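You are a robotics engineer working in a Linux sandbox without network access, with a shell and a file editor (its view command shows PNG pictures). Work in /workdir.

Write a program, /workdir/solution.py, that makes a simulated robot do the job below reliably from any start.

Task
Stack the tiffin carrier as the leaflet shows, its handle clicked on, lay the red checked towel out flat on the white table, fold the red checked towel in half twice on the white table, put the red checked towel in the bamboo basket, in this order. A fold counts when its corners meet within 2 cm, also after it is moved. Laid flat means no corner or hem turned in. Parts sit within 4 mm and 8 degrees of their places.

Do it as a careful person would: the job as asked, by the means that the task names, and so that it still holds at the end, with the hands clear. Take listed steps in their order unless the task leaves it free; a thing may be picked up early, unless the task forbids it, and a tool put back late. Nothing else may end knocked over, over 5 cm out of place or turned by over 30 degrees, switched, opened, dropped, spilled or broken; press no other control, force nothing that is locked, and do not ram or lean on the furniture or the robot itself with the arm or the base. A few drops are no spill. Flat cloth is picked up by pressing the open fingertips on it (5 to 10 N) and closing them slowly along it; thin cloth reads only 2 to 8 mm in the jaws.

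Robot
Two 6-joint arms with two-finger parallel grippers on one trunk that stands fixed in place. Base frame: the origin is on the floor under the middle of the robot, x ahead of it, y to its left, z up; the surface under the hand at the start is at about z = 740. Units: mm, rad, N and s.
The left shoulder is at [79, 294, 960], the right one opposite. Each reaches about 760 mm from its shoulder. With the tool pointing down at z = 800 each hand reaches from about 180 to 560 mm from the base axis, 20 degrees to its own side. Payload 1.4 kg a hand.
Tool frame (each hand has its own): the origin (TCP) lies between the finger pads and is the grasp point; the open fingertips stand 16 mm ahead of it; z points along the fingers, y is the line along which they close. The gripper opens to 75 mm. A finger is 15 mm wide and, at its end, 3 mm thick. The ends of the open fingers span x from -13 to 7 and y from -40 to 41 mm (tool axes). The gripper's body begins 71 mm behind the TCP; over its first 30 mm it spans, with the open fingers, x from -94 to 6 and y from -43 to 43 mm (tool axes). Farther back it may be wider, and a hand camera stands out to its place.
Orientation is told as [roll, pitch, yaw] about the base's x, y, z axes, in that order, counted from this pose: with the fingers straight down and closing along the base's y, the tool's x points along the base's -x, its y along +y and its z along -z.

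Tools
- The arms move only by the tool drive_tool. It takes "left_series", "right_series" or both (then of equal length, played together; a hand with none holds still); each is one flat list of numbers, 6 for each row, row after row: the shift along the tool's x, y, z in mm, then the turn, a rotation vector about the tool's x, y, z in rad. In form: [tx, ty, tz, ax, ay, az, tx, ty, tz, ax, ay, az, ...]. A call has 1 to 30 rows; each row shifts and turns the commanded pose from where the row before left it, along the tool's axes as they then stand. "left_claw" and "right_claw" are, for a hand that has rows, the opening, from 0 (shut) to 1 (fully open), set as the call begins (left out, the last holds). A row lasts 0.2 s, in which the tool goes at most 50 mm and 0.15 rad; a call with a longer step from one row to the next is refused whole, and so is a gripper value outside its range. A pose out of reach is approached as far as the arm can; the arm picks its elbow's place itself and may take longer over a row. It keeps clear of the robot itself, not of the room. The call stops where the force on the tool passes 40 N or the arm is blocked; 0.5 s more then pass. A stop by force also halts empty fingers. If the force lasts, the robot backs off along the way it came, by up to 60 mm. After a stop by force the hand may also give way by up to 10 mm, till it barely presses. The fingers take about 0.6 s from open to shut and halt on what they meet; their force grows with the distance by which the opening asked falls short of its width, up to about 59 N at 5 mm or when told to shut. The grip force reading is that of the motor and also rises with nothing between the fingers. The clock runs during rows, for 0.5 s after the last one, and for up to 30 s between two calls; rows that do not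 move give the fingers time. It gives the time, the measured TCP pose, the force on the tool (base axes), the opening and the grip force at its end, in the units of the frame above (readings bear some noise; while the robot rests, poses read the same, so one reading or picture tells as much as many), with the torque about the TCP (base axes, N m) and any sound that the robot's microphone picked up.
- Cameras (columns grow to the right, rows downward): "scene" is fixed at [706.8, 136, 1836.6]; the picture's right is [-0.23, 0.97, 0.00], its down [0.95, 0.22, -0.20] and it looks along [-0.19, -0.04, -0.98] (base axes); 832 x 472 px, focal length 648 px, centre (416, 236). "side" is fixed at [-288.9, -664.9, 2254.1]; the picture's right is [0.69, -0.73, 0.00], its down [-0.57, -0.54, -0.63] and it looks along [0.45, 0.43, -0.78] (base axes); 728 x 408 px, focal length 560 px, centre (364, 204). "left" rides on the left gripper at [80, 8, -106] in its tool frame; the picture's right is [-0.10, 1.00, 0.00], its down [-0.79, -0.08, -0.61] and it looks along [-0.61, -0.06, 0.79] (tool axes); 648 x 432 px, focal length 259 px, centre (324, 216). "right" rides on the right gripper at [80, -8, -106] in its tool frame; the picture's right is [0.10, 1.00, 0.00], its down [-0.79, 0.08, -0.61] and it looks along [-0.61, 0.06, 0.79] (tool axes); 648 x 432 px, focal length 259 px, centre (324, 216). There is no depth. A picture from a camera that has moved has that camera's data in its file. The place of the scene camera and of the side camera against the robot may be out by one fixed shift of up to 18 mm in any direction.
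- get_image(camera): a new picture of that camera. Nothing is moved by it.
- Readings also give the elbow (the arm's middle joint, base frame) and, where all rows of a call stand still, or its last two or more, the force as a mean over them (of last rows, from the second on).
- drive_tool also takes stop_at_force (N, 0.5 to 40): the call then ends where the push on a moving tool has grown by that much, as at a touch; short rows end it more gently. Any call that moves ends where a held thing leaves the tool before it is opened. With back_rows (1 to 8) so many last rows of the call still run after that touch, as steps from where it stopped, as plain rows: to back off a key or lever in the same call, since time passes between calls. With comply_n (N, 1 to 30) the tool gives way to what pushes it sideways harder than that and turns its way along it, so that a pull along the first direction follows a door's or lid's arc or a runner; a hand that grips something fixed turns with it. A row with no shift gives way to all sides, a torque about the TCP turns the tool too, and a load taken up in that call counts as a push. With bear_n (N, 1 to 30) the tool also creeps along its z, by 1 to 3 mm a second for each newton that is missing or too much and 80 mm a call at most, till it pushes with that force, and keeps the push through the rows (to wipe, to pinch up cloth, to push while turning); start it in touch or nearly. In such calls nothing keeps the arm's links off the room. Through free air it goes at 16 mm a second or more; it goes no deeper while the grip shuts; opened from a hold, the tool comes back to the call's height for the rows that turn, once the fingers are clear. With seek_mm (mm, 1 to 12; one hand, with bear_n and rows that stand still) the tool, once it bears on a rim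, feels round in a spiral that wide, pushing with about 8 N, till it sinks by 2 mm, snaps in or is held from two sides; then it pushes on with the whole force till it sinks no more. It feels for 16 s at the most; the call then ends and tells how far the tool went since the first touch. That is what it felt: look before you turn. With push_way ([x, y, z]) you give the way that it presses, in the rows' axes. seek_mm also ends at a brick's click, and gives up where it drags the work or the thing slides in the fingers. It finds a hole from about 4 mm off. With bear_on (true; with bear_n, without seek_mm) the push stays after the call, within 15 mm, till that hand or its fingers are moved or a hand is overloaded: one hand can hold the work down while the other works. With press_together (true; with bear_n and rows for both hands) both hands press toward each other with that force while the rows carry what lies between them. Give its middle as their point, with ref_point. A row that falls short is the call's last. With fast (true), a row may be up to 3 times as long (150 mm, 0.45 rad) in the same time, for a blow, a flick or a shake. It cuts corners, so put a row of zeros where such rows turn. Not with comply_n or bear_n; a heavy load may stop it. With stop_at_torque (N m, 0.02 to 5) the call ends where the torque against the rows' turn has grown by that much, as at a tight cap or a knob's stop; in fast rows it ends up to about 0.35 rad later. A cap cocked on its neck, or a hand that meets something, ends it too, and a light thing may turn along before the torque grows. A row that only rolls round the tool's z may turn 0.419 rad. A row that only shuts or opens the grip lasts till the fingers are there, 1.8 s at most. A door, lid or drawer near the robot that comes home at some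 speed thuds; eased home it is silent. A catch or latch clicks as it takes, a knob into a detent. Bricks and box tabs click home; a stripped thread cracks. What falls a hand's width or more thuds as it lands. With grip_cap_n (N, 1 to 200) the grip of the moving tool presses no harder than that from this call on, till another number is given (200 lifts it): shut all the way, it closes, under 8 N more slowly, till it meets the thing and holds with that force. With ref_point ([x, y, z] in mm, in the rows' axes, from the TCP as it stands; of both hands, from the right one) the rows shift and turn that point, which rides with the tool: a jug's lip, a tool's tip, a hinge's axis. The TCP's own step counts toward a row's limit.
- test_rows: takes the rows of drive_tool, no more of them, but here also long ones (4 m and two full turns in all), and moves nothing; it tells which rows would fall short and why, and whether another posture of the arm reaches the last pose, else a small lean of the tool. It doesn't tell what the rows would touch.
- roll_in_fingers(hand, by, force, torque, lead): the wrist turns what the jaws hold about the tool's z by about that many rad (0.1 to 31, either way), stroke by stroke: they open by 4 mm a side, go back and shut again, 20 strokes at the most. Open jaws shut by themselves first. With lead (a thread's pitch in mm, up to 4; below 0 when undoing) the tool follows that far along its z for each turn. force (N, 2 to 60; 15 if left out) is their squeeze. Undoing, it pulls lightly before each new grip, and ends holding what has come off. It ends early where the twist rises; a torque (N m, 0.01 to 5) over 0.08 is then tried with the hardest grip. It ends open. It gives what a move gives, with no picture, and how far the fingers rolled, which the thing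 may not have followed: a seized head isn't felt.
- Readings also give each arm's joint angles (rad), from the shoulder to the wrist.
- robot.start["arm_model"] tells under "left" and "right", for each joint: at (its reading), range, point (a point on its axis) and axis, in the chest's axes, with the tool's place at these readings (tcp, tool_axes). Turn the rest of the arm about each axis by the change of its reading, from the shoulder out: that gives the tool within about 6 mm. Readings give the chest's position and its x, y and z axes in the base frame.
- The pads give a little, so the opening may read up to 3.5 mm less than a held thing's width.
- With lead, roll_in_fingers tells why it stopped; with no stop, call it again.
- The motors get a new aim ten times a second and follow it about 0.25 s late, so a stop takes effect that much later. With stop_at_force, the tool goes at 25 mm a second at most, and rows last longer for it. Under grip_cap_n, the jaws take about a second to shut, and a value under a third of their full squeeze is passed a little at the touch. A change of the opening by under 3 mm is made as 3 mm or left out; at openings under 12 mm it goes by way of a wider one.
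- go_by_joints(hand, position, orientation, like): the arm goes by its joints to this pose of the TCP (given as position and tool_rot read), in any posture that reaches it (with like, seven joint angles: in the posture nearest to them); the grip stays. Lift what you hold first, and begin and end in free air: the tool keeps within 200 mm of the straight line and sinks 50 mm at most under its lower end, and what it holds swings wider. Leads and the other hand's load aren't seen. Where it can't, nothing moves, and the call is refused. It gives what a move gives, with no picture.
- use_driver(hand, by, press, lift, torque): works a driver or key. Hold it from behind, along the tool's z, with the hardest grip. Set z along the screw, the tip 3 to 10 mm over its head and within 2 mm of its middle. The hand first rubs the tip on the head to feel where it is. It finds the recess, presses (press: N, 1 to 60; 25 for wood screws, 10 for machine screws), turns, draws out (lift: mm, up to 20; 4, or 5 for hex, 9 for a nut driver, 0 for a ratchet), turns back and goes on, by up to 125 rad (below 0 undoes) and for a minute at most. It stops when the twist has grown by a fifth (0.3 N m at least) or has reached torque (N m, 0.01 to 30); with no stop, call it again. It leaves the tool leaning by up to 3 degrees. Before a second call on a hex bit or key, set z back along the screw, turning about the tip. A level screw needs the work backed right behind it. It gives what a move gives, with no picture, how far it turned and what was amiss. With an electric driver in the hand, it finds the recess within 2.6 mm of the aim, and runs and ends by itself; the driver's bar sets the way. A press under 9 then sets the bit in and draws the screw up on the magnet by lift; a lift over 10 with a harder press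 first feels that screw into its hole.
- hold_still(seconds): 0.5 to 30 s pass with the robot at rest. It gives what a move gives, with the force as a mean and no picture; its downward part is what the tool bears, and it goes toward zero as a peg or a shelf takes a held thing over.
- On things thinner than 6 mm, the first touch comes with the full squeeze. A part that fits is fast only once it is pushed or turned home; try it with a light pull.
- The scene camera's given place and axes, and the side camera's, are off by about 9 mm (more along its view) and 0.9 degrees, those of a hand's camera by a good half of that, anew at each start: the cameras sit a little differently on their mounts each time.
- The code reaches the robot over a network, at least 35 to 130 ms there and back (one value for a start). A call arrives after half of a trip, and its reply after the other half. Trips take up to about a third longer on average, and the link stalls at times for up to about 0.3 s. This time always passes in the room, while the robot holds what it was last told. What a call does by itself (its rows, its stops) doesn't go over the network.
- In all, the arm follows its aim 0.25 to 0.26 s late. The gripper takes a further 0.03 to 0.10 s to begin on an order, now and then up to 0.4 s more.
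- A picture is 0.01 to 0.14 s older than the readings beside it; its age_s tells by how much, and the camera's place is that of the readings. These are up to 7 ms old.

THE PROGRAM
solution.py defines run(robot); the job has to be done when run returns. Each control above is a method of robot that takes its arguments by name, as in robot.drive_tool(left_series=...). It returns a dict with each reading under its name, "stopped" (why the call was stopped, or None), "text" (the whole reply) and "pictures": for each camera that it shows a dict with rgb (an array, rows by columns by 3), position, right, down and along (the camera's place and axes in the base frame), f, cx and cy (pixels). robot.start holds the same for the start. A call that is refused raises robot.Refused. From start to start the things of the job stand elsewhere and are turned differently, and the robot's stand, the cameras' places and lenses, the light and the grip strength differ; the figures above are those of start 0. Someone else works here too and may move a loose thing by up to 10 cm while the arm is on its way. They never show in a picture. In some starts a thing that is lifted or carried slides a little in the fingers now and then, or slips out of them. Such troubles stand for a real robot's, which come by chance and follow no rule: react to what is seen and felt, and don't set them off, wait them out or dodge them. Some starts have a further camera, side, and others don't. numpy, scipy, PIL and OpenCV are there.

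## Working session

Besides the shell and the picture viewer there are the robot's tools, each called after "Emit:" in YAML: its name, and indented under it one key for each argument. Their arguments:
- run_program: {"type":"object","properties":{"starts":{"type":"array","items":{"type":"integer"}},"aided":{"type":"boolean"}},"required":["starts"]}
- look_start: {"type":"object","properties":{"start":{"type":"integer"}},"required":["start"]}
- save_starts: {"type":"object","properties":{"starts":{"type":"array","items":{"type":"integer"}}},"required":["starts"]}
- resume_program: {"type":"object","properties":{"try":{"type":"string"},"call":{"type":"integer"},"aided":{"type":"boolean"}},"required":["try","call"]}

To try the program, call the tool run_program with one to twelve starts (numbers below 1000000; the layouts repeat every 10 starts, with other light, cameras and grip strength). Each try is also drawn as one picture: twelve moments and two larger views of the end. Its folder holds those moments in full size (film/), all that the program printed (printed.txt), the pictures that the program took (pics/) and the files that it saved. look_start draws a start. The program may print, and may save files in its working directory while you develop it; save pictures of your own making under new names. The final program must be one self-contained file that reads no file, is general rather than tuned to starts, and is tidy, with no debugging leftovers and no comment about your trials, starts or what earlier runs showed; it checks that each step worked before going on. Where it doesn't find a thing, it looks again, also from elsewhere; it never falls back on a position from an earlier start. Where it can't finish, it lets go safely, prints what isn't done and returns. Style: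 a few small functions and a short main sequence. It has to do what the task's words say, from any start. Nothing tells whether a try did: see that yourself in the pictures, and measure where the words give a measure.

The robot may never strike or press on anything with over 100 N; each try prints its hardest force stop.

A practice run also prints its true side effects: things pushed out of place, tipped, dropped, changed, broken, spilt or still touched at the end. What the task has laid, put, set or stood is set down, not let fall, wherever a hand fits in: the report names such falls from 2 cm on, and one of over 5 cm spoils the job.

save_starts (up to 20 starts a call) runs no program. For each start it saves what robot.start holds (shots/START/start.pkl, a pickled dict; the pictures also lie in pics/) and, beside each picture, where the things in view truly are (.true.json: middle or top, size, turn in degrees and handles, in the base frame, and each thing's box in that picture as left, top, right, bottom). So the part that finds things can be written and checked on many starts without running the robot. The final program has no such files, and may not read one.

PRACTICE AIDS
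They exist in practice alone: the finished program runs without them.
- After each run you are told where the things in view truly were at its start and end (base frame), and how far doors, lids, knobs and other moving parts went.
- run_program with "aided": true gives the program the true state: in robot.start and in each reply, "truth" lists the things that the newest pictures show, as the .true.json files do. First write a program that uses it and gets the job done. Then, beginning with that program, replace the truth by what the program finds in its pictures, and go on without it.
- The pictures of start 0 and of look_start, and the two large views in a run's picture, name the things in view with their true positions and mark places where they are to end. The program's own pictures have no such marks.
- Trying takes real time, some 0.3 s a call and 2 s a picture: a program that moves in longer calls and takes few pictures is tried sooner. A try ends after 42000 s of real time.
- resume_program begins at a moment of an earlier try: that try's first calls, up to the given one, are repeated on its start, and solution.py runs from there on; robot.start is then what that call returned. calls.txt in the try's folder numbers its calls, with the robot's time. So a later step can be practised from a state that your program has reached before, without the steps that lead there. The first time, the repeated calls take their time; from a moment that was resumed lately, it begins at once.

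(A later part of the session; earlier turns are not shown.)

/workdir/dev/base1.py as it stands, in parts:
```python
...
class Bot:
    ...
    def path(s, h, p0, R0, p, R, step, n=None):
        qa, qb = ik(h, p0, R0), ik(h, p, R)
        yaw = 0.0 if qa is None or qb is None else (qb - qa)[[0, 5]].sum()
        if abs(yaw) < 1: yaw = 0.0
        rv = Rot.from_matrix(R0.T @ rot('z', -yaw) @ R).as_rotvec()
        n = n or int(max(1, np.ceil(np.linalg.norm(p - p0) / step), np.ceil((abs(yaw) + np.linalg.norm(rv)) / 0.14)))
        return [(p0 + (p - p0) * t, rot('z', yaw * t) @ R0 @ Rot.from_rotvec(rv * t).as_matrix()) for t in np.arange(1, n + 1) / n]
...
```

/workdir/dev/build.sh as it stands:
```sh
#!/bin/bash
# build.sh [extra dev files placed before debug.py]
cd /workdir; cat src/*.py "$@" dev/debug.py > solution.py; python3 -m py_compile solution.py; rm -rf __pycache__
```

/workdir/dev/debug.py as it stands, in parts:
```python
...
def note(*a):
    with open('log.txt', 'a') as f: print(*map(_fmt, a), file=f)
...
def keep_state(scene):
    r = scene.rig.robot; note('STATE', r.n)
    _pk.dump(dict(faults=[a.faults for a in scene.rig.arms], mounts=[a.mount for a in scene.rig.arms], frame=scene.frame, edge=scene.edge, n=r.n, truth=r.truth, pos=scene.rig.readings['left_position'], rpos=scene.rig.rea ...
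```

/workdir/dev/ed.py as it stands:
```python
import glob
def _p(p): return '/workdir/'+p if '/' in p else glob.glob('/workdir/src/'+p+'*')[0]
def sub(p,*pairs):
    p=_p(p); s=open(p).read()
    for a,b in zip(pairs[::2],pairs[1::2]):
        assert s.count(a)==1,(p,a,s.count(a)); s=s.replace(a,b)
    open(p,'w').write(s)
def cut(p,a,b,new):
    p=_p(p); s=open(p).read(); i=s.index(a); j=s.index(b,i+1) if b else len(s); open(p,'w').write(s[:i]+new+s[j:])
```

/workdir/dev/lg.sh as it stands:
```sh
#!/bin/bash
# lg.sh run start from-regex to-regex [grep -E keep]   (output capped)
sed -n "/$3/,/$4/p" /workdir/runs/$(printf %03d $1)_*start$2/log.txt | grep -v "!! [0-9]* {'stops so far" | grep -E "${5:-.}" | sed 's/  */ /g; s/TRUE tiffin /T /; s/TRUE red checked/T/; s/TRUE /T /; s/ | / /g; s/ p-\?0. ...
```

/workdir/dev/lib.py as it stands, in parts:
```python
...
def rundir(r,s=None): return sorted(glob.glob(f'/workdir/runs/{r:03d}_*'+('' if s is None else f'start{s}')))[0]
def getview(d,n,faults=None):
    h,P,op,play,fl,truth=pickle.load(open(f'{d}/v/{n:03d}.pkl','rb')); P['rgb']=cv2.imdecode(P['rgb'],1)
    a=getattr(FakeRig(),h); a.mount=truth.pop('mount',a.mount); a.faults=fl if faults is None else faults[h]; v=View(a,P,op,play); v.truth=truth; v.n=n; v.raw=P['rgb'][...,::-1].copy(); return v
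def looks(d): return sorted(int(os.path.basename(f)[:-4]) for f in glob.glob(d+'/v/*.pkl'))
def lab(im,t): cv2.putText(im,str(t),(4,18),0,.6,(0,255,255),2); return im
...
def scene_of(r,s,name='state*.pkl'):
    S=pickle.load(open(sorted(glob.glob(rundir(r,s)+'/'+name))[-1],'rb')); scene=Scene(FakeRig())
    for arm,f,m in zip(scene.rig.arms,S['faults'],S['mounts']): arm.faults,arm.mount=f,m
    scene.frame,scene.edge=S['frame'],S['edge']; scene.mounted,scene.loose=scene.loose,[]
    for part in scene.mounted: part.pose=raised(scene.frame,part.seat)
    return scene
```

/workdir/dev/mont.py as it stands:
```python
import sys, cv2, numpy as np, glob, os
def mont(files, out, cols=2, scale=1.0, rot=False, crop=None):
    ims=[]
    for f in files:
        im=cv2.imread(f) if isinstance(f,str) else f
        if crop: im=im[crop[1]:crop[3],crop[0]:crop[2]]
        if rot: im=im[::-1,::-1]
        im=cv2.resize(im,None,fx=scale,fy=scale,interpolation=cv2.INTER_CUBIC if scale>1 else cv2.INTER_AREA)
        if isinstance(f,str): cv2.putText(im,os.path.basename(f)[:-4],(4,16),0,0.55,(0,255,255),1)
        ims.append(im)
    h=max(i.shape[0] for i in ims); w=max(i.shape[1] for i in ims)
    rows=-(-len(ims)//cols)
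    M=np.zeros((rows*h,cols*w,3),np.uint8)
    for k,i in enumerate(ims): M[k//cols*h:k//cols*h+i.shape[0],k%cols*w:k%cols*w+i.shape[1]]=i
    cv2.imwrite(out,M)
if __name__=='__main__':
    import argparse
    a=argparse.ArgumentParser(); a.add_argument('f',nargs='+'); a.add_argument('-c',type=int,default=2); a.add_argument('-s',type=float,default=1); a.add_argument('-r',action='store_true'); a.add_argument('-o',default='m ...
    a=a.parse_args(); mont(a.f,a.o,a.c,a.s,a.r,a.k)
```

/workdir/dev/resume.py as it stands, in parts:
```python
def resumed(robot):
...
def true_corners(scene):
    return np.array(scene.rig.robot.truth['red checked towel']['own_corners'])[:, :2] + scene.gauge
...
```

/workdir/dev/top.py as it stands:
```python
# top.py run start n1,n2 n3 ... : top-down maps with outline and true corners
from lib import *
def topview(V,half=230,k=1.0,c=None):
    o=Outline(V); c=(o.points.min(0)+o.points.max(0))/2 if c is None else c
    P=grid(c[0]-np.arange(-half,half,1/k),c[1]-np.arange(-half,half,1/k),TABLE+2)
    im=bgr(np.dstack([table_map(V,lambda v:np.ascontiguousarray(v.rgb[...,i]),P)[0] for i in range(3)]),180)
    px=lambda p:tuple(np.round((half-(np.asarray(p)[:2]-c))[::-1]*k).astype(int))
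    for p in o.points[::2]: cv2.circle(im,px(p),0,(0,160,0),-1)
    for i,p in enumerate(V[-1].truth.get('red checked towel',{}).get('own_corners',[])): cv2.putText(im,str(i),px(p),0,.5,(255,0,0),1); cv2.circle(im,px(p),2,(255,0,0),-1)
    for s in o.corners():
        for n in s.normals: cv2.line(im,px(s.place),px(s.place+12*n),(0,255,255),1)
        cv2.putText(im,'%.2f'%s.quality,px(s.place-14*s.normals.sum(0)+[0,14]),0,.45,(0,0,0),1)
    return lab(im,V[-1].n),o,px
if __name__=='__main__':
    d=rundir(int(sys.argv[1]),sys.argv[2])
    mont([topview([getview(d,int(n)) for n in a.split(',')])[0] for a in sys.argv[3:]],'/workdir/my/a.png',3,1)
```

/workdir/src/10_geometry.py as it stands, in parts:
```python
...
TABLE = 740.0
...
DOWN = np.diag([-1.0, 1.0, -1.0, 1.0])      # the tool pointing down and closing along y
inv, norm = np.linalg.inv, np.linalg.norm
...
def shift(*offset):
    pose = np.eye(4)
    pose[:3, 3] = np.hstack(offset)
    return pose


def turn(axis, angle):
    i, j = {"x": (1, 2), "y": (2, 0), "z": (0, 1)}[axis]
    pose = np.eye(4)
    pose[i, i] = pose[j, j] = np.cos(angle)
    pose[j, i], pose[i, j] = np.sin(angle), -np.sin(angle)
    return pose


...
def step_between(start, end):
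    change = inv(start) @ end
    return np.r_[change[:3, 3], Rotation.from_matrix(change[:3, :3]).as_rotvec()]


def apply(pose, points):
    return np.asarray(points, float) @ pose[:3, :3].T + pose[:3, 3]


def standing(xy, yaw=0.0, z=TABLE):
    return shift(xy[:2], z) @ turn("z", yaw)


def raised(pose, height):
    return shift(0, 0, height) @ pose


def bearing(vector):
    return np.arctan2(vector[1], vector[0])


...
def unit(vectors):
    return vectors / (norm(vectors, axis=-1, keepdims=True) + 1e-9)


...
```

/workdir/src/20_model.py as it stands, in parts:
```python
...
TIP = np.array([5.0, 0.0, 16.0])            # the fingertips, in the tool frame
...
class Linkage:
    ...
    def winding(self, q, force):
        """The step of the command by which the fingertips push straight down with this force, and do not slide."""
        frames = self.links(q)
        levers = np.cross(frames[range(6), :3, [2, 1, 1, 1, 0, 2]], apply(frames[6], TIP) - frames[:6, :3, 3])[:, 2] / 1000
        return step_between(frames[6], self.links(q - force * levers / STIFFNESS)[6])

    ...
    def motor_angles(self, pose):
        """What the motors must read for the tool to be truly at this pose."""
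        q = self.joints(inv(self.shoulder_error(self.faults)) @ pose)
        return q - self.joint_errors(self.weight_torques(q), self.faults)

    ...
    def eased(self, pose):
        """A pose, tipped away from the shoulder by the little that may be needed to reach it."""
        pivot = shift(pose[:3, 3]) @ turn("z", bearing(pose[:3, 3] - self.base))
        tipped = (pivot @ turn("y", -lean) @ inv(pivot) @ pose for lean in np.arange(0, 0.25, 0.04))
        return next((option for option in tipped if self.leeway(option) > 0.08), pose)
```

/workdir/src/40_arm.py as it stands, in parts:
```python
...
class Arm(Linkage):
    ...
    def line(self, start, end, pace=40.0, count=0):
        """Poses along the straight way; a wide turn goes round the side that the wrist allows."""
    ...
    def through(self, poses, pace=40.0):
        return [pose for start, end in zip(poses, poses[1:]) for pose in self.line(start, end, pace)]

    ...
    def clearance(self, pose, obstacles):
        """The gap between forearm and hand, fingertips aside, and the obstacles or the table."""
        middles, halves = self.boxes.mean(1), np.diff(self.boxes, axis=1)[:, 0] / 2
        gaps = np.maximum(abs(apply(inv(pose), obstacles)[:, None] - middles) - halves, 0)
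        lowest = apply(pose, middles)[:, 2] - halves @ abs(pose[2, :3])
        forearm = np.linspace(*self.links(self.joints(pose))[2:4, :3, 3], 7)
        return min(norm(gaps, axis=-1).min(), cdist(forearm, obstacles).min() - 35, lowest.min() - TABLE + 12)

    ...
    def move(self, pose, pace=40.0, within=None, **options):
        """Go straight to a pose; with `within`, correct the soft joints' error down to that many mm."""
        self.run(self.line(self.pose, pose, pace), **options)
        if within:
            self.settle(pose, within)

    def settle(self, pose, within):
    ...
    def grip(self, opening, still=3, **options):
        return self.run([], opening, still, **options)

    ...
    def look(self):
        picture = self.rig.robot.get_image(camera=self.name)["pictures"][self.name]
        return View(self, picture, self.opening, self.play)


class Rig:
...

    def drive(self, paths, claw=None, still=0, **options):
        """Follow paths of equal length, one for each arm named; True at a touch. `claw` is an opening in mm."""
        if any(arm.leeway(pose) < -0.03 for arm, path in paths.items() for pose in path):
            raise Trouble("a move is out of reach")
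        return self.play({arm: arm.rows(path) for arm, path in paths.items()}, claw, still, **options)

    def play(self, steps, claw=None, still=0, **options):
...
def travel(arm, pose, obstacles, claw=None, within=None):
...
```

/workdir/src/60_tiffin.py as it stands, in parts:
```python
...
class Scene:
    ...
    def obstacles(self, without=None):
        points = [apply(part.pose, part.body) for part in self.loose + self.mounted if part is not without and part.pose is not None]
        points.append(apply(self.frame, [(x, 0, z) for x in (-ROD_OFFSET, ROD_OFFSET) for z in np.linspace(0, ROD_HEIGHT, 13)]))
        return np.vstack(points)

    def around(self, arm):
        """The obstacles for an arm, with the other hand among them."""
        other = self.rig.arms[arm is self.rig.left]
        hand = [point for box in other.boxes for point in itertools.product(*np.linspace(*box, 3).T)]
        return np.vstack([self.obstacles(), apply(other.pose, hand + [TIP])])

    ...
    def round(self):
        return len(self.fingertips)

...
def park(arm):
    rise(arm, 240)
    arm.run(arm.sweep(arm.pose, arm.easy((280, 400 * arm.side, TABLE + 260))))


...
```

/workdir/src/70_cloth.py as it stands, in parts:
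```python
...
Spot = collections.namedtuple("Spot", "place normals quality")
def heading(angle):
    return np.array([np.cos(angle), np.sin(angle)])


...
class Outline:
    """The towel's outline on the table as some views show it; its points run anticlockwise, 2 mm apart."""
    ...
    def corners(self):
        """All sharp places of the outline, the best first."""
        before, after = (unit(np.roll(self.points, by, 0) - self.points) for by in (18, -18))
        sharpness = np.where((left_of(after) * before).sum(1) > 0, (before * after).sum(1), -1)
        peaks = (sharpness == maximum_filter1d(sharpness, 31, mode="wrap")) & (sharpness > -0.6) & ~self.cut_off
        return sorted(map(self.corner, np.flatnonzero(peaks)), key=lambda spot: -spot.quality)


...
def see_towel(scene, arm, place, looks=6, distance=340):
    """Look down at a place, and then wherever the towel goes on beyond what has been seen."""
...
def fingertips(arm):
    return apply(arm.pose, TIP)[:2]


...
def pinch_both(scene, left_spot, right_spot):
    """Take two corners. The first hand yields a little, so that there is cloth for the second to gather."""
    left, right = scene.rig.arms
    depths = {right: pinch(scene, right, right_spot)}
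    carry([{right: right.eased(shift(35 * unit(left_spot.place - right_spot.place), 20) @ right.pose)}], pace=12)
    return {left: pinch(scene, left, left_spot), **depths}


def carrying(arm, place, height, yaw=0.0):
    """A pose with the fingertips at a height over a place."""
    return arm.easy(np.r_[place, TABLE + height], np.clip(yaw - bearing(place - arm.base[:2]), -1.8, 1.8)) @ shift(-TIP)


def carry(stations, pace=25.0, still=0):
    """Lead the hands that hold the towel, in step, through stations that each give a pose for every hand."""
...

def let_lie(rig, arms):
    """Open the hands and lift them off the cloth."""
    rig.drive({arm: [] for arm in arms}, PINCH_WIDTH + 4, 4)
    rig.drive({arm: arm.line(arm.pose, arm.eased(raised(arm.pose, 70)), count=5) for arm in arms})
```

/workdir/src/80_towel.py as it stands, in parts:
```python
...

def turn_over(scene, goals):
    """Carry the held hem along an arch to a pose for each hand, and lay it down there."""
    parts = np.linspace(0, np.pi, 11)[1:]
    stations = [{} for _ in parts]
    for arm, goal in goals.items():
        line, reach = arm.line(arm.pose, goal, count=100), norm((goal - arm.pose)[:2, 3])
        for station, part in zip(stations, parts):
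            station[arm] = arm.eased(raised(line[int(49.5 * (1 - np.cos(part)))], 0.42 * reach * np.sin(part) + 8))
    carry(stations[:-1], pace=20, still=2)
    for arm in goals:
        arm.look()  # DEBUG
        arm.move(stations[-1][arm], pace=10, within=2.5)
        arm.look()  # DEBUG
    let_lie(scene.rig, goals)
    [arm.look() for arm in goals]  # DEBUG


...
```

```bash
cd /workdir/dev
python3 - <<'E'
from ed import *
cut('70_cloth', 'def let_lie', None, '''def let_lie(rig, arms):
    """Open the hands and lift them off the cloth."""
    rig.drive({arm: [] for arm in arms}, 26, 3)
    rig.drive({arm: arm.line(arm.pose, arm.eased(raised(arm.pose, 60)), count=5) for arm in arms})


def stroke(scene, arm, start, end, layers=1):
    """Pass the shut fingers just above the cloth, so that what stands up is laid over."""
    yaw = arm.angles[[0, 5]].sum()
    way = [carrying(arm, place, 4.5 + 2.5 * layers, yaw) for place in np.linspace(start, end, 8)]
    way = list(itertools.takewhile(lambda pose: arm.clearance(pose, scene.around(arm)) > 13, way))
    if way:
        travel(arm, arm.eased(raised(way[0], 45)), scene.around(arm), claw=0)
        arm.move(way[0], pace=12, within=2.5)
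        arm.run(arm.through([*way, arm.eased(raised(way[-1], 45))], 15))


''')
cut('80_towel', 'def turn_over', None, '''def arch(arm, goal, yaw):
    """Poses on which the held hem goes over to a place while the cloth hangs straight down from it."""
    start = fingertips(arm)
    return [carrying(arm, start + part * (goal - start), 12 + min(part, 1 - part, 0.42) * norm(goal - start),
                     part * yaw + (1 - part) * arm.angles[[0, 5]].sum()) for part in np.arange(0.1, 0.81, 0.1)]


def first_fold(scene, corners):
    arms = scene.rig.arms
    far_right, far_left, *near = corners
    depths = pinch_both(scene, far_left, far_right)
    near = dict(zip(arms, near))

    def goal(arm):
        return near[arm].place + (depths[arm][::-1] + 16) @ near[arm].normals

    ways = [arch(arm, goal(arm), -arm.side * 2.0) for arm in arms]
    carry([dict(zip(arms, poses)) for poses in zip(*ways)], pace=20, still=2)
    for arm in arms:
        view = arm.look()
        for spot in Outline([view]).corners():
            note('near', view.n, near[arm].place, spot.place, spot.quality)
            if spot.quality > 0.4 and norm(spot.place - near[arm].place) < 60:
                near[arm] = spot
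    carry([{arm: carrying(arm, goal(arm), 11, -arm.side * 2.0) for arm in arms}], pace=12)
    for arm in arms:
        arm.settle(carrying(arm, goal(arm), 11, -arm.side * 2.0), 3)
        note('goal', goal(arm), arm.look().n)
    let_lie(scene.rig, arms)
    for arm in arms:
        arm.look()  # DEBUG
        stroke(scene, arm, *near[arm].place + np.outer([62, 0], near[arm].normals.sum(0)), layers=2)
        arm.look()  # DEBUG


''')
E
cat > x11.py <<'E'
CALL = 486
def true_spots(scene):
    C = true_corners(scene); mid = C.mean(0); out = []
    for p in sorted(C, key=lambda p: (bearing(p - mid) + np.pi / 2) % (2 * np.pi)):
        a = bearing(mid - p); out.append(Spot(p, np.array([heading(a - np.pi / 4), heading(a + np.pi / 4)]), 0.8))
    return out
def run(robot):
    scene = resumed(robot); left, right = scene.rig.arms
    park(left)
    first_fold(scene, true_spots(scene))
    park(left); o = see_towel(scene, right, scene.spot(120, 0)); keep_state(scene)
E
./build.sh dev/resume.py dev/x11.py
cat > vw.py <<'E'
# vw.py run start n1 n2-n3 ... [tK: K-th towel map] [cN] [sF]: hand views + top maps
from top import *
d=rundir(int(sys.argv[1]),sys.argv[2]); A=sys.argv[3:]
c=[int(a[1:]) for a in A if a[0]=='c'] or [3]; s=[float(a[1:]) for a in A if a[0]=='s'] or [.6]; ims=[]
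S={int(os.path.basename(f)[1:].split('_')[0]):f for f in glob.glob(d+'/s[0-9]*.png')}
for a in A:
    if a[0].isdigit():
        for n in sorted(looks(d)+list(S)):
            if int(a.split('-')[0])<=n<=int(a.split('-')[-1]): ims.append(lab(cv2.resize(cv2.imread(S[n]),(648,368),interpolation=cv2.INTER_AREA) if n in S else getview(d,n).raw[:368].copy(),n))
    if a[0]=='t':
        l=[l.split()[1] for l in open(d+'/log.txt') if l.startswith('towel')][int(a[1:])]
        t=topview([getview(d,int(n)) for n in l.split(',')],230,648/460)[0]; ims.append(t[140:508,:648].copy())
mont(ims,'/workdir/my/a.png',c[0],s[0])
E
```

```text
(no output)
```

Emit:
resume_program:
  try: "026_start29"
  call: 486
  aided: true

```text
start 29: the program ran to its end; ended at 684 s after 47 calls; force stops 0; side effects: none; picture: runs/027_start29/film.png
truly, at the start (base frame, mm): tiffin frame middle [420.0, 250.0, 831.0], turned -90.0 degrees; rice tier middle [441.0, -83.0, 766.0], turned 21.0 degrees; rendang tier middle [404.0, 87.0, 766.0], turned 93.0 degrees; green bean tier middle [560.0, 250.0, 766.0], turned -90.0 degrees; tiffin lid middle [610.0, -94.0, 753.0], turned -95.0 degrees; tiffin handle middle [571.0, 71.0, 749.0], turned -92.0 degrees; red checked towel middle [569.0, -303.0, 762.0], its own corners [[670.0, -248.0, 750.0], [600.0, -325.0, 741.0], [478.0, -380.0, 741.0], [575.0, -252.0, 776.0]], 21% lying open; white table top [737.0, 240.0, 740.0], turned -90.0 degrees; towel basket top [465.0, 463.0, 744.0], turned -88.0 degrees; bamboo basket middle [465.0, 463.0, 757.0], turned -88.0 degrees
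truly, at the end (base frame, mm): tiffin frame middle [419.0, 250.0, 831.0], turned -90.0 degrees; rice tier middle [419.0, 250.0, 770.0], turned -90.0 degrees; rendang tier middle [418.0, 249.0, 816.0], turned -91.0 degrees; green bean tier middle [418.0, 251.0, 862.0], turned -90.0 degrees; tiffin lid middle [420.0, 251.0, 895.0], turned -82.0 degrees; tiffin handle middle [419.0, 250.0, 923.0], turned -90.0 degrees; red checked towel middle [436.0, -79.0, 743.0], its own corners [[364.0, 82.0, 741.0], [437.0, 51.0, 745.0], [455.0, -237.0, 747.0], [379.0, -246.0, 741.0]], 41% lying open; white table top [737.0, 240.0, 740.0], turned -90.0 degrees; towel basket top [465.0, 463.0, 744.0], turned -88.0 degrees; bamboo basket middle [465.0, 463.0, 757.0], turned -88.0 degrees
```

```bash
cd /workdir/dev; CAP=4000 ./lg.sh 27 29 "resumed" "real" "^[a-zA-Z<]|TRUE red|!!" | sed 's/ F \[.*//'; ls ../runs/027*/v 
```

```text
resumed 255 <423.6 250.6 y89.0> <326.0 0.0 y-0.0> [4.6,0.6]
 T towel ([[346,81,741],[675,87,758],[686,-229,744],[365,-252,745]],0.98,758)
close 490 ([694.6,-225.0] 0.80) ([700.3,124.4] 0.00)
 T towel ([[346,81,741],[675,87,758],[686,-230,741],[365,-252,745]],0.98,758)
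 T towel ([[346,81,741],[675,87,758],[685,-230,741],[365,-252,745]],0.98,758)
 T towel ([[346,81,741],[675,87,758],[685,-230,740],[365,-252,745]],0.98,758)
 T towel ([[361,70,741],[687,74,758],[669,-212,740],[376,-263,745]],0.96,758)
 T towel ([[361,70,741],[687,74,758],[669,-212,741],[376,-263,746]],0.96,758)
pinch right [694.6,-225.0] <670.9 -208.1 755.3 y41.1 p-41.3 r0.0> [20.3,18.4] 2.10 498
 T towel ([[361,70,741],[687,74,758],[662,-182,745],[386,-265,746]],0.92,760)
 T towel ([[361,70,741],[687,74,758],[662,-182,745],[385,-265,746]],0.92,760)
close 501 ([711.1,64.2] 0.19) ([672.8,-232.4] 0.00) ([725.4,-161.5] 0.00)
 T towel ([[361,70,741],[689,79,742],[662,-182,745],[385,-265,746]],0.92,760)
 T towel ([[361,70,741],[690,79,741],[662,-182,745],[385,-265,746]],0.92,760)
 T towel ([[361,70,741],[690,80,741],[662,-182,745],[385,-265,746]],0.92,760)
 T towel ([[373,86,741],[673,70,741],[662,-182,745],[387,-249,745]],0.91,761)
 T towel ([[373,86,741],[674,69,741],[662,-182,745],[387,-249,745]],0.9,761)
pinch left [675.0,82.0] <650.9 65.8 755.3 y-42.4 p-41.3 r-0.0> [18.0,20.3] 2.70 509
 T towel ([[371,85,741],[447,46,775],[453,-210,811],[386,-249,745]],0.41,837)
near 511 [350.6,81.6] [509.9,97.1] 0.80
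near 511 [350.6,81.6] [380.6,85.8] 0.51
near 512 [369.6,-251.4] [396.3,-245.5] 0.80
near 512 [396.3,-245.5] [525.6,-236.2] 0.03
 T towel ([[369,84,741],[432,41,745],[427,-212,756],[384,-248,745]],0.41,783)
 T towel ([[368,84,741],[431,41,745],[427,-212,756],[384,-248,745]],0.41,783)
goal [418.1,53.2] 517
 T towel ([[368,84,741],[431,41,745],[426,-212,755],[384,-248,745]],0.41,782)
goal [427.6,-206.5] 519
 T towel ([[364,82,741],[442,43,745],[445,-205,753],[379,-246,741]],0.41,772)
 T towel ([[364,82,741],[437,51,745],[455,-237,747],[379,-246,741]],0.41,763)
towel 529,531,533 ([501.6,98.3] 0.76) ([390.8,-243.7] 0.71) ([369.4,88.6] 0.05) ([517.2,-240.7] 0.05)
STATE 533
real 145.02
490.pkl
498.pkl
501.pkl
509.pkl
511.pkl
512.pkl
517.pkl
519.pkl
522.pkl
523.pkl
524.pkl
525.pkl
529.pkl
531.pkl
533.pkl
```

```bash
cd /workdir/dev; python3 vw.py 27 29 511-525 t-1 s0.75
```

```text
(no output)
```

View /workdir/my/a.png

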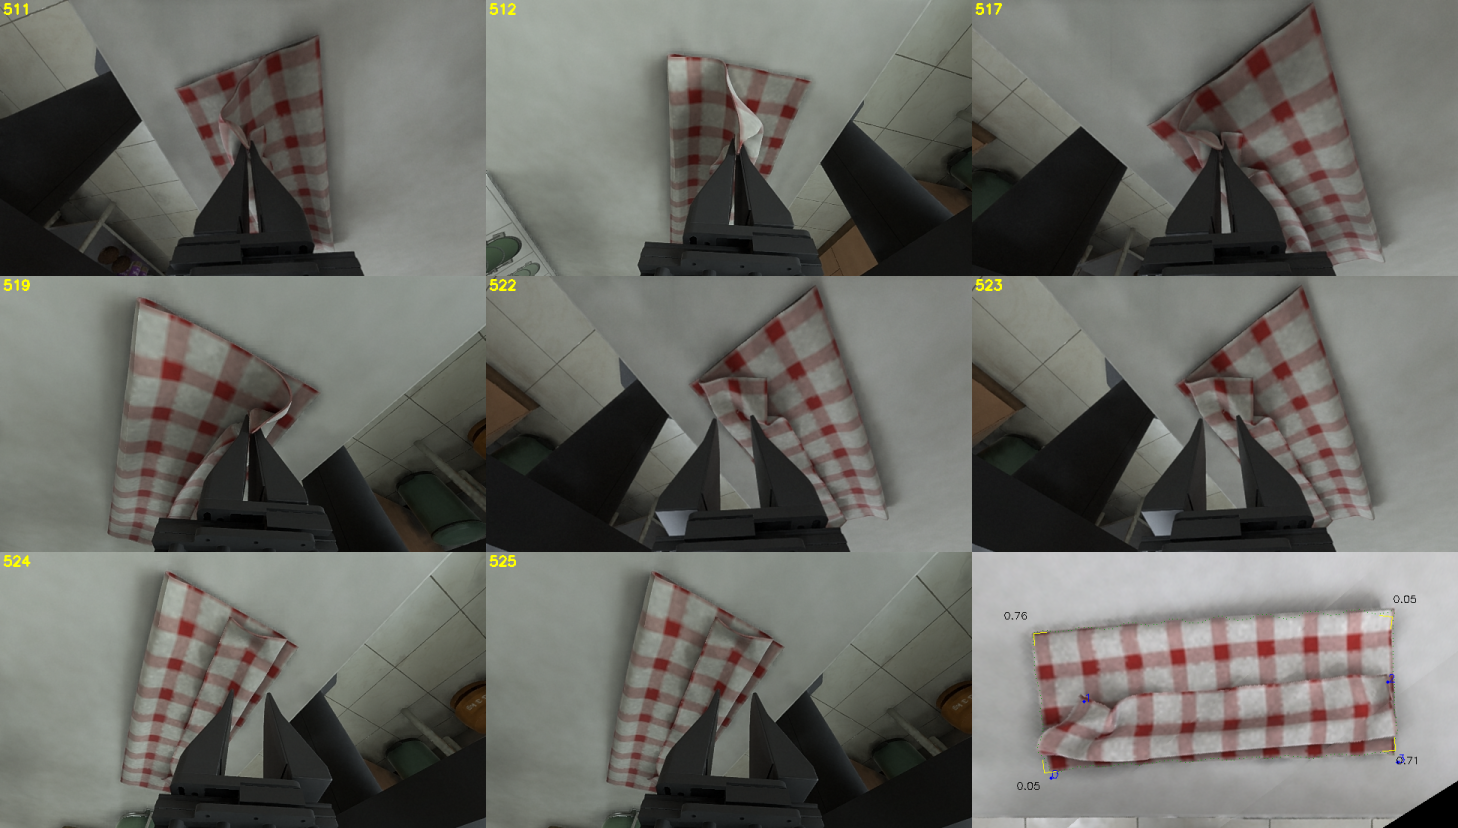

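```bash
cd /workdir/dev; CAP=1500 ./lg.sh 27 29 "pinch left" "look 525" "^ +\." | sed 's/ F \[.*//'; python3 - <<'E'
from lib import *
scene=scene_of(27,29); L,R=scene.rig.arms
L.angles=L.motor_angles(carrying(L,np.array([418.,53]),71,-2.0)); R.angles=R.motor_angles(carrying(R,np.array([427.,-206]),71,2.0))
for a,ps in ((L,[(442,24),(418,53),(380,86)]),(R,[(458,-183),(396,-245)])):
  for yaw in (2.0,1.6,1.2,0.8):
    print(a.name,yaw,[(round(a.clearance(carrying(a,np.array(p,float),9,-a.side*yaw),scene.around(a))),round(a.clearance(carrying(a,np.array(p,float),9,-a.side*yaw),scene.obstacles()))) for p in ps])
E
```

```text
 . 510 l t663 n21 <439.9 50.5 799.5 y-98.8 p-0.1 r-1.0>
 . 510 r t663 n21 <457.5 -203.1 808.7 y98.4 p-0.3 r-0.5>
 . 513 l t665 n6 <420.4 50.1 755.1 y-114.8 p-0.6 r1.0>
 . 513 r t665 n6 <429.5 -205.4 754.2 y114.6 p-0.3 r-0.5>
 . 514 l t666 n1 <419.4 50.8 754.8 y-114.8 p-0.1 r0.8>
 . 515 l t666 n1 <418.9 51.4 753.6 y-114.9 p-0.1 r0.6>
 . 516 l t667 n1 <419.1 51.3 753.0 y-114.9 p-0.0 r0.5>
 . 518 r t668 n1 <429.0 -205.2 753.2 y114.8 p0.0 r-0.7>
 . 520 l t669 n3 <416.2 54.4 751.2 y-114.8 p0.2 r-0.5>
 . 520 r t669 n3 <428.5 -205.3 753.0 y114.9 p-0.0 r-0.6>
 . 521 l t671 n5 <410.9 59.1 801.6 y-114.9 p0.9 r-2.5>
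 . 521 r t671 n5 <424.4 -207.0 807.6 y115.1 p-0.1 r0.6>
left 2.0 [(0, 65), (6, 43), (3, 3)]
left 1.6 [(0, 57), (12, 27), (15, 15)]
left 1.2 [(0, 54), (11, 30), (29, 29)]
left 0.8 [(6, 65), (9, 65), (37, 37)]
right 2.0 [(0, 65), (39, 65)]
right 1.6 [(0, 65), (50, 65)]
right 1.2 [(0, 65), (52, 65)]
right 0.8 [(28, 65), (39, 65)]
```

```bash
cd /workdir/dev; python3 - <<'E'
from ed import *
sub('70_cloth', '''    yaw = arm.angles[[0, 5]].sum()
    way = [carrying(arm, place, 4.5 + 2.5 * layers, yaw)''', '''    park(scene.rig.other(arm))
    way = [carrying(arm, place, 4.5 + 2.5 * layers, -0.6 * arm.side)''')
sub('60_tiffin', 'self.rig.arms[arm is self.rig.left]', 'self.rig.other(arm)')
sub('40_arm', '''    def drive(self, paths,''', '''    def other(self, arm):
        return self.arms[arm is self.left]

    def drive(self, paths,''')
E
cat > x12.py <<'E'
CALL = 509
def cspot(p, a): return Spot(np.array(p, float), np.array([heading(a - np.pi / 4), heading(a + np.pi / 4)]), 0.8)
def run(robot):
    scene = resumed(robot); left, right = arms = scene.rig.arms
    near = {left: cspot((378, 86), -0.75), right: cspot((392, -247), 0.82)}
    goal = lambda arm: near[arm].place + 36 * near[arm].normals.sum(0)
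    start = {arm: (fingertips(arm), arm.angles[[0, 5]].sum()) for arm in arms}
    for part, h in ((0.12, 45), (0.3, 70), (0.5, 70), (0.7, 55), (0.85, 35), (1, 12)):
        carry([{arm: carrying(arm, start[arm][0] + part * (goal(arm) - start[arm][0]), h, min(1, 1.5 * part) * (-arm.side * 1.8 - start[arm][1]) + start[arm][1]) for arm in arms}], pace=15)
        right.look()
    left.look()
    let_lie(scene.rig, arms)
    for arm in arms: arm.look()
    for arm in arms:
        stroke(scene, arm, *near[arm].place + np.outer([62, 0], near[arm].normals.sum(0)), layers=2)
        arm.look()
    park(left); o = see_towel(scene, right, scene.spot(120, 0)); keep_state(scene)
E
./build.sh dev/resume.py dev/x12.py
```

```text
(no output)
```

Emit:
resume_program:
  try: "027_start29"
  call: 509
  aided: true

```text
start 29: the program ran to its end; ended at 700 s after 36 calls; force stops 0; side effects: none; picture: runs/028_start29/film.png
truly, at the start (base frame, mm): tiffin frame middle [420.0, 250.0, 831.0], turned -90.0 degrees; rice tier middle [441.0, -83.0, 766.0], turned 21.0 degrees; rendang tier middle [404.0, 87.0, 766.0], turned 93.0 degrees; green bean tier middle [560.0, 250.0, 766.0], turned -90.0 degrees; tiffin lid middle [610.0, -94.0, 753.0], turned -95.0 degrees; tiffin handle middle [571.0, 71.0, 749.0], turned -92.0 degrees; red checked towel middle [569.0, -303.0, 762.0], its own corners [[670.0, -248.0, 750.0], [600.0, -325.0, 741.0], [478.0, -380.0, 741.0], [575.0, -252.0, 776.0]], 21% lying open; white table top [737.0, 240.0, 740.0], turned -90.0 degrees; towel basket top [465.0, 463.0, 744.0], turned -88.0 degrees; bamboo basket middle [465.0, 463.0, 757.0], turned -88.0 degrees
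truly, at the end (base frame, mm): tiffin frame middle [419.0, 250.0, 831.0], turned -90.0 degrees; rice tier middle [419.0, 250.0, 770.0], turned -90.0 degrees; rendang tier middle [418.0, 249.0, 816.0], turned -91.0 degrees; green bean tier middle [418.0, 251.0, 862.0], turned -90.0 degrees; tiffin lid middle [420.0, 251.0, 895.0], turned -82.0 degrees; tiffin handle middle [419.0, 250.0, 923.0], turned -90.0 degrees; red checked towel middle [423.0, -63.0, 743.0], its own corners [[313.0, 83.0, 741.0], [381.0, 94.0, 745.0], [461.0, -225.0, 745.0], [386.0, -242.0, 744.0]], 47% lying open; white table top [737.0, 240.0, 740.0], turned -90.0 degrees; towel basket top [465.0, 463.0, 744.0], turned -88.0 degrees; bamboo basket middle [465.0, 463.0, 757.0], turned -88.0 degrees
```

```bash
cd /workdir/dev; CAP=3000 ./lg.sh 28 29 "resumed" "real" "^[a-zA-Z<]|TRUE red|!!|look" | sed 's/ F \[.*//'; python3 vw.py 28 29 510-540 t-1 s0.6 c4
```

```text
resumed 255 <423.6 250.6 y89.0> <326.0 0.0 y-0.0> [4.6,0.6]
 T towel ([[373,86,741],[645,67,763],[632,-185,786],[387,-249,745]],0.83,808)
 look 511 right
 T towel ([[371,86,741],[603,62,796],[591,-193,811],[387,-249,745]],0.67,835)
 T towel ([[371,86,741],[603,62,797],[591,-193,811],[387,-249,745]],0.68,835)
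 look 513 right
 T towel ([[370,86,741],[555,52,803],[545,-199,816],[387,-249,745]],0.56,842)
 T towel ([[370,86,741],[554,53,801],[545,-199,816],[387,-249,745]],0.56,842)
 look 515 right
 T towel ([[371,86,741],[498,47,771],[495,-207,794],[387,-249,745]],0.51,820)
 look 517 right
 T towel ([[370,86,741],[460,47,749],[460,-211,777],[387,-249,745]],0.46,804)
 look 519 right
 T towel ([[339,71,741],[434,41,745],[424,-216,755],[382,-252,745]],0.45,781)
 look 521 right
 look 522
 T towel ([[337,71,741],[443,35,745],[444,-204,754],[382,-254,745]],0.46,767)
 T towel ([[337,71,741],[445,41,745],[459,-239,745],[382,-254,745]],0.46,764)
 look 525
 look 526 right
 T towel ([[313,83,741],[381,95,746],[463,-221,744],[386,-242,745]],0.46,762)
 look 533
 T towel ([[313,83,741],[381,95,746],[463,-221,744],[386,-242,745]],0.47,762)
 T towel ([[313,83,741],[381,94,745],[461,-225,745],[386,-242,744]],0.47,762)
 look 540 right
 look 543 right
 look 545 right
towel 543,545 ([546.2,-212.0] 0.78) ([396.8,-236.5] 0.63) ([321.6,83.7] 0.57) ([462.9,126.2] 0.05)
STATE 545
real 90.45
```

View /workdir/my/a.png

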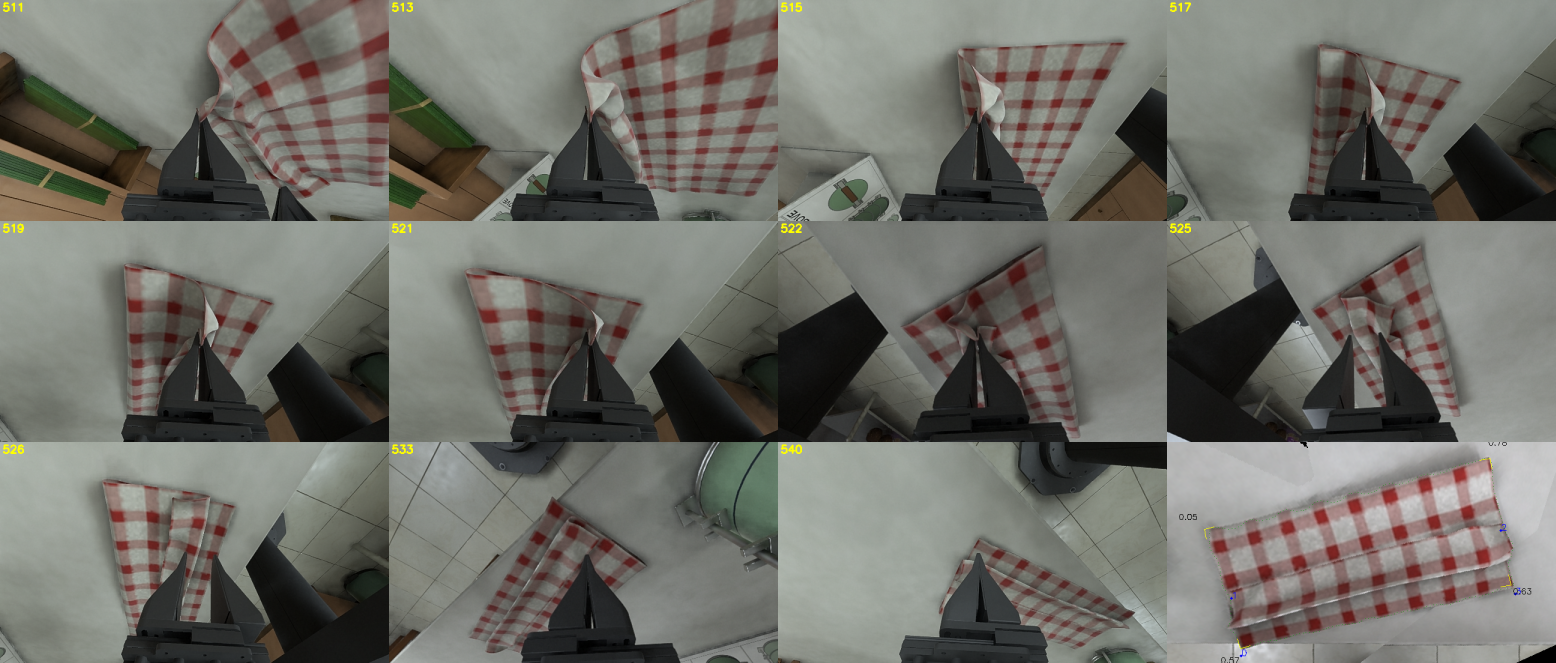

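```bash
cd /workdir/dev
cat > x13.py <<'E'
CALL = 486
def run(robot):
    scene = resumed(robot); left, right = arms = scene.rig.arms
    park(left)
    tests = [(3, 24, 26, 0), (0, 40, 25, 0), (3, 40, 17, 0), (0, 30, 32, 0), (3, 26, 24, 0.85), (0, 40, 20, 0), (3, 40, 12, 0), (0, 26, 24, 0.85), (3, 40, 30, 0), (0, 40, 14, 0)]
    for k, width, d, roll in tests:
        arm = right if k == 3 else left
        C = true_corners(scene); p = C[k]; u = unit(C.mean(0) - p); yaw = bearing(u) + arm.side * np.pi / 2
        note('TEST', k, width, d, roll, robot.truth['red checked towel']['own_corners'][k])
        def rel():
            c = np.array(robot.truth['red checked towel']['own_corners'][k]) + np.r_[scene.gauge, 0]
            return apply(inv(arm.pose), c) - TIP
        s = -arm.side      # tool y toward the body
        if not roll:
            pose = standing(p + (d - width / 2 - 1.5) * u, yaw) @ DOWN @ shift(-TIP)
            travel(arm, raised(pose, 50), scene.around(arm), claw=width)
            arm.move(raised(pose, 14), pace=20, within=4); arm.move(raised(pose, 3), pace=5, within=2)
            arm.look(); note('before', rel() * [1, s, 1])
            step = arm.winding(arm.angles, 1.5); arm.rig.play({arm: [step] * 4}); arm.grip(0, 5); arm.rig.play({arm: [-step] * 4})
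        else:
            def at(x, h): return standing(p + x * u, yaw, TABLE + h) @ turn('x', s * roll) @ DOWN @ shift(-TIP + [0, s * (width / 2 + 3), 0])
            travel(arm, at(-12, 50), scene.around(arm), claw=width)
            arm.move(at(-12, 10), pace=20, within=3); arm.move(at(-12, -5), pace=5)
            arm.rig.play({arm: [step_between(at(0, 0), at((d + 12) / 8, 0))] * 8})
            arm.look(); note('before', rel() * [1, s, 1])
            arm.rig.play({arm: [np.array([0, -s * 4, 0, 0, 0, 0])] * 2}, 0, 4)
        low = arm.pose
        try: arm.move(raised(arm.pose, 45), pace=12)
        except Trouble: note('left the tool')
        arm.look(); note('RESULT', arm.opening, rel() * [1, s, 1])
        try: arm.move(shift(-8 * u, 3) @ low, pace=12)
        except Trouble: pass
        let_lie(scene.rig, [arm])
E
./build.sh dev/resume.py dev/x13.py
```

```text
(no output)
```

Emit:
resume_program:
  try: "026_start29"
  call: 486
  aided: true

```text
start 29: the program ran to its end; ended at 693 s after 54 calls; force stops 1, the hardest at 40 N; side effects: none; picture: runs/029_start29/film.png
truly, at the start (base frame, mm): tiffin frame middle [420.0, 250.0, 831.0], turned -90.0 degrees; rice tier middle [441.0, -83.0, 766.0], turned 21.0 degrees; rendang tier middle [404.0, 87.0, 766.0], turned 93.0 degrees; green bean tier middle [560.0, 250.0, 766.0], turned -90.0 degrees; tiffin lid middle [610.0, -94.0, 753.0], turned -95.0 degrees; tiffin handle middle [571.0, 71.0, 749.0], turned -92.0 degrees; red checked towel middle [569.0, -303.0, 762.0], its own corners [[670.0, -248.0, 750.0], [600.0, -325.0, 741.0], [478.0, -380.0, 741.0], [575.0, -252.0, 776.0]], 21% lying open; white table top [737.0, 240.0, 740.0], turned -90.0 degrees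; towel basket top [465.0, 463.0, 744.0], turned -88.0 degrees; bamboo basket middle [465.0, 463.0, 757.0], turned -88.0 degrees
truly, at the end (base frame, mm): tiffin frame middle [419.0, 250.0, 831.0], turned -90.0 degrees; rice tier middle [419.0, 250.0, 770.0], turned -90.0 degrees; rendang tier middle [418.0, 249.0, 816.0], turned -91.0 degrees; green bean tier middle [418.0, 251.0, 862.0], turned -90.0 degrees; tiffin lid middle [420.0, 251.0, 895.0], turned -82.0 degrees; tiffin handle middle [419.0, 250.0, 923.0], turned -90.0 degrees; red checked towel middle [487.0, -79.0, 742.0], its own corners [[314.0, 73.0, 739.0], [631.0, 90.0, 758.0], [662.0, -231.0, 744.0], [335.0, -254.0, 748.0]], 98% lying open; white table top [737.0, 240.0, 740.0], turned -90.0 degrees; towel basket top [465.0, 463.0, 744.0], turned -88.0 degrees; noodle die middle [585.0, -255.0, 449.0], turned -90.0 degrees; yellow wheel cap middle [585.0, -330.0, 448.0], turned -90.0 degrees; leaf lined saucer middle [585.0, -180.0, 450.0], turned -90.0 degrees; bamboo basket middle [465.0, 463.0, 757.0], turned -88.0 degrees; large pierced sleeve middle [600.0, -475.0, 472.0], turned -90.0 degrees
adings["stopped"])
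<run_path>.Trouble: stopped in row 5 (right hand): the force on the tool passed its limit at 40 N (the readings are from after the stop); the commanded pose is now the measured one
```

```bash
cd /workdir/dev; CAP=3000 ./lg.sh 29 29 "resumed" "real" "^[a-zA-Z<]|!!" | sed 's/ F \[.*//'; cat tips.py
```

```text
resumed 255 <423.6 250.6 y89.0> <326.0 0.0 y-0.0> [4.6,0.6]
TEST 3 24 26 0 (365.00 -252.00 745.00)
before [-0.4,-13.5,-1.3]
RESULT 0.90 [-0.5,-2.0,-3.3]
TEST 0 40 25 0 (344.00 77.00 741.00)
before [0.3,-3.7,2.2]
RESULT 0.00 [-3.3,-2.0,41.8]
TEST 3 40 17 0 (359.00 -248.00 748.00)
before [0.6,5.6,-4.8]
RESULT 0.90 [0.8,-2.2,-7.8]
TEST 0 30 32 0 (327.00 62.00 741.00)
before [-1.2,-14.9,2.7]
RESULT 2.40 [-2.0,-0.3,1.0]
TEST 3 26 24 0.85 (335.00 -254.00 748.00)
 !! 540 {'stopped': 'stopped in row 5 (right hand): the force on the tool passed its limit at 40 N (the readings are from after the stop); the command
Traceback (most recent call last):
<run_path>.Trouble: stopped in row 5 (right hand): the force on the tool passed its limit at 40 N (the readings are from after the stop); the commande
real 146.84
# tips.py run start n... : crops round the fingertips
from lib import *
d=rundir(int(sys.argv[1]),sys.argv[2])
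mont([lab(cv2.resize(getview(d,int(n)).raw[110:270,240:400],None,fx=1.4,fy=1.4,interpolation=cv2.INTER_CUBIC),n) for n in sys.argv[3:]],'/workdir/my/a.png',6,1)
```

```bash
cd /workdir/dev; CAP=1200 ./lg.sh 29 29 "TEST 3 26" "real" "^ +\."; python3 tips.py 29 29 $(ls ../runs/029*/v | cut -c1-3)
```

```text
 . 537 r t689 n7 <340.5 -254.2 804.5 y-40.8 p-0.6 r48.7> F [-1.2,0.7,1.0] op 26.10
 . 538 r t690 n3 <338.1 -254.3 761.5 y-41.0 p0.1 r48.4> F [0.6,0.3,1.0] op 26.10
 . 539 r t691 n3 <337.5 -252.9 751.8 y-41.0 p0.8 r49.7> F [-3.7,-1.6,7.2] op 25.80
 . 540 r t693 n8 <342.9 -249.6 752.7 y-42.5 p1.9 r49.6> F [-0.7,-0.6,-0.2] op 26.10
```

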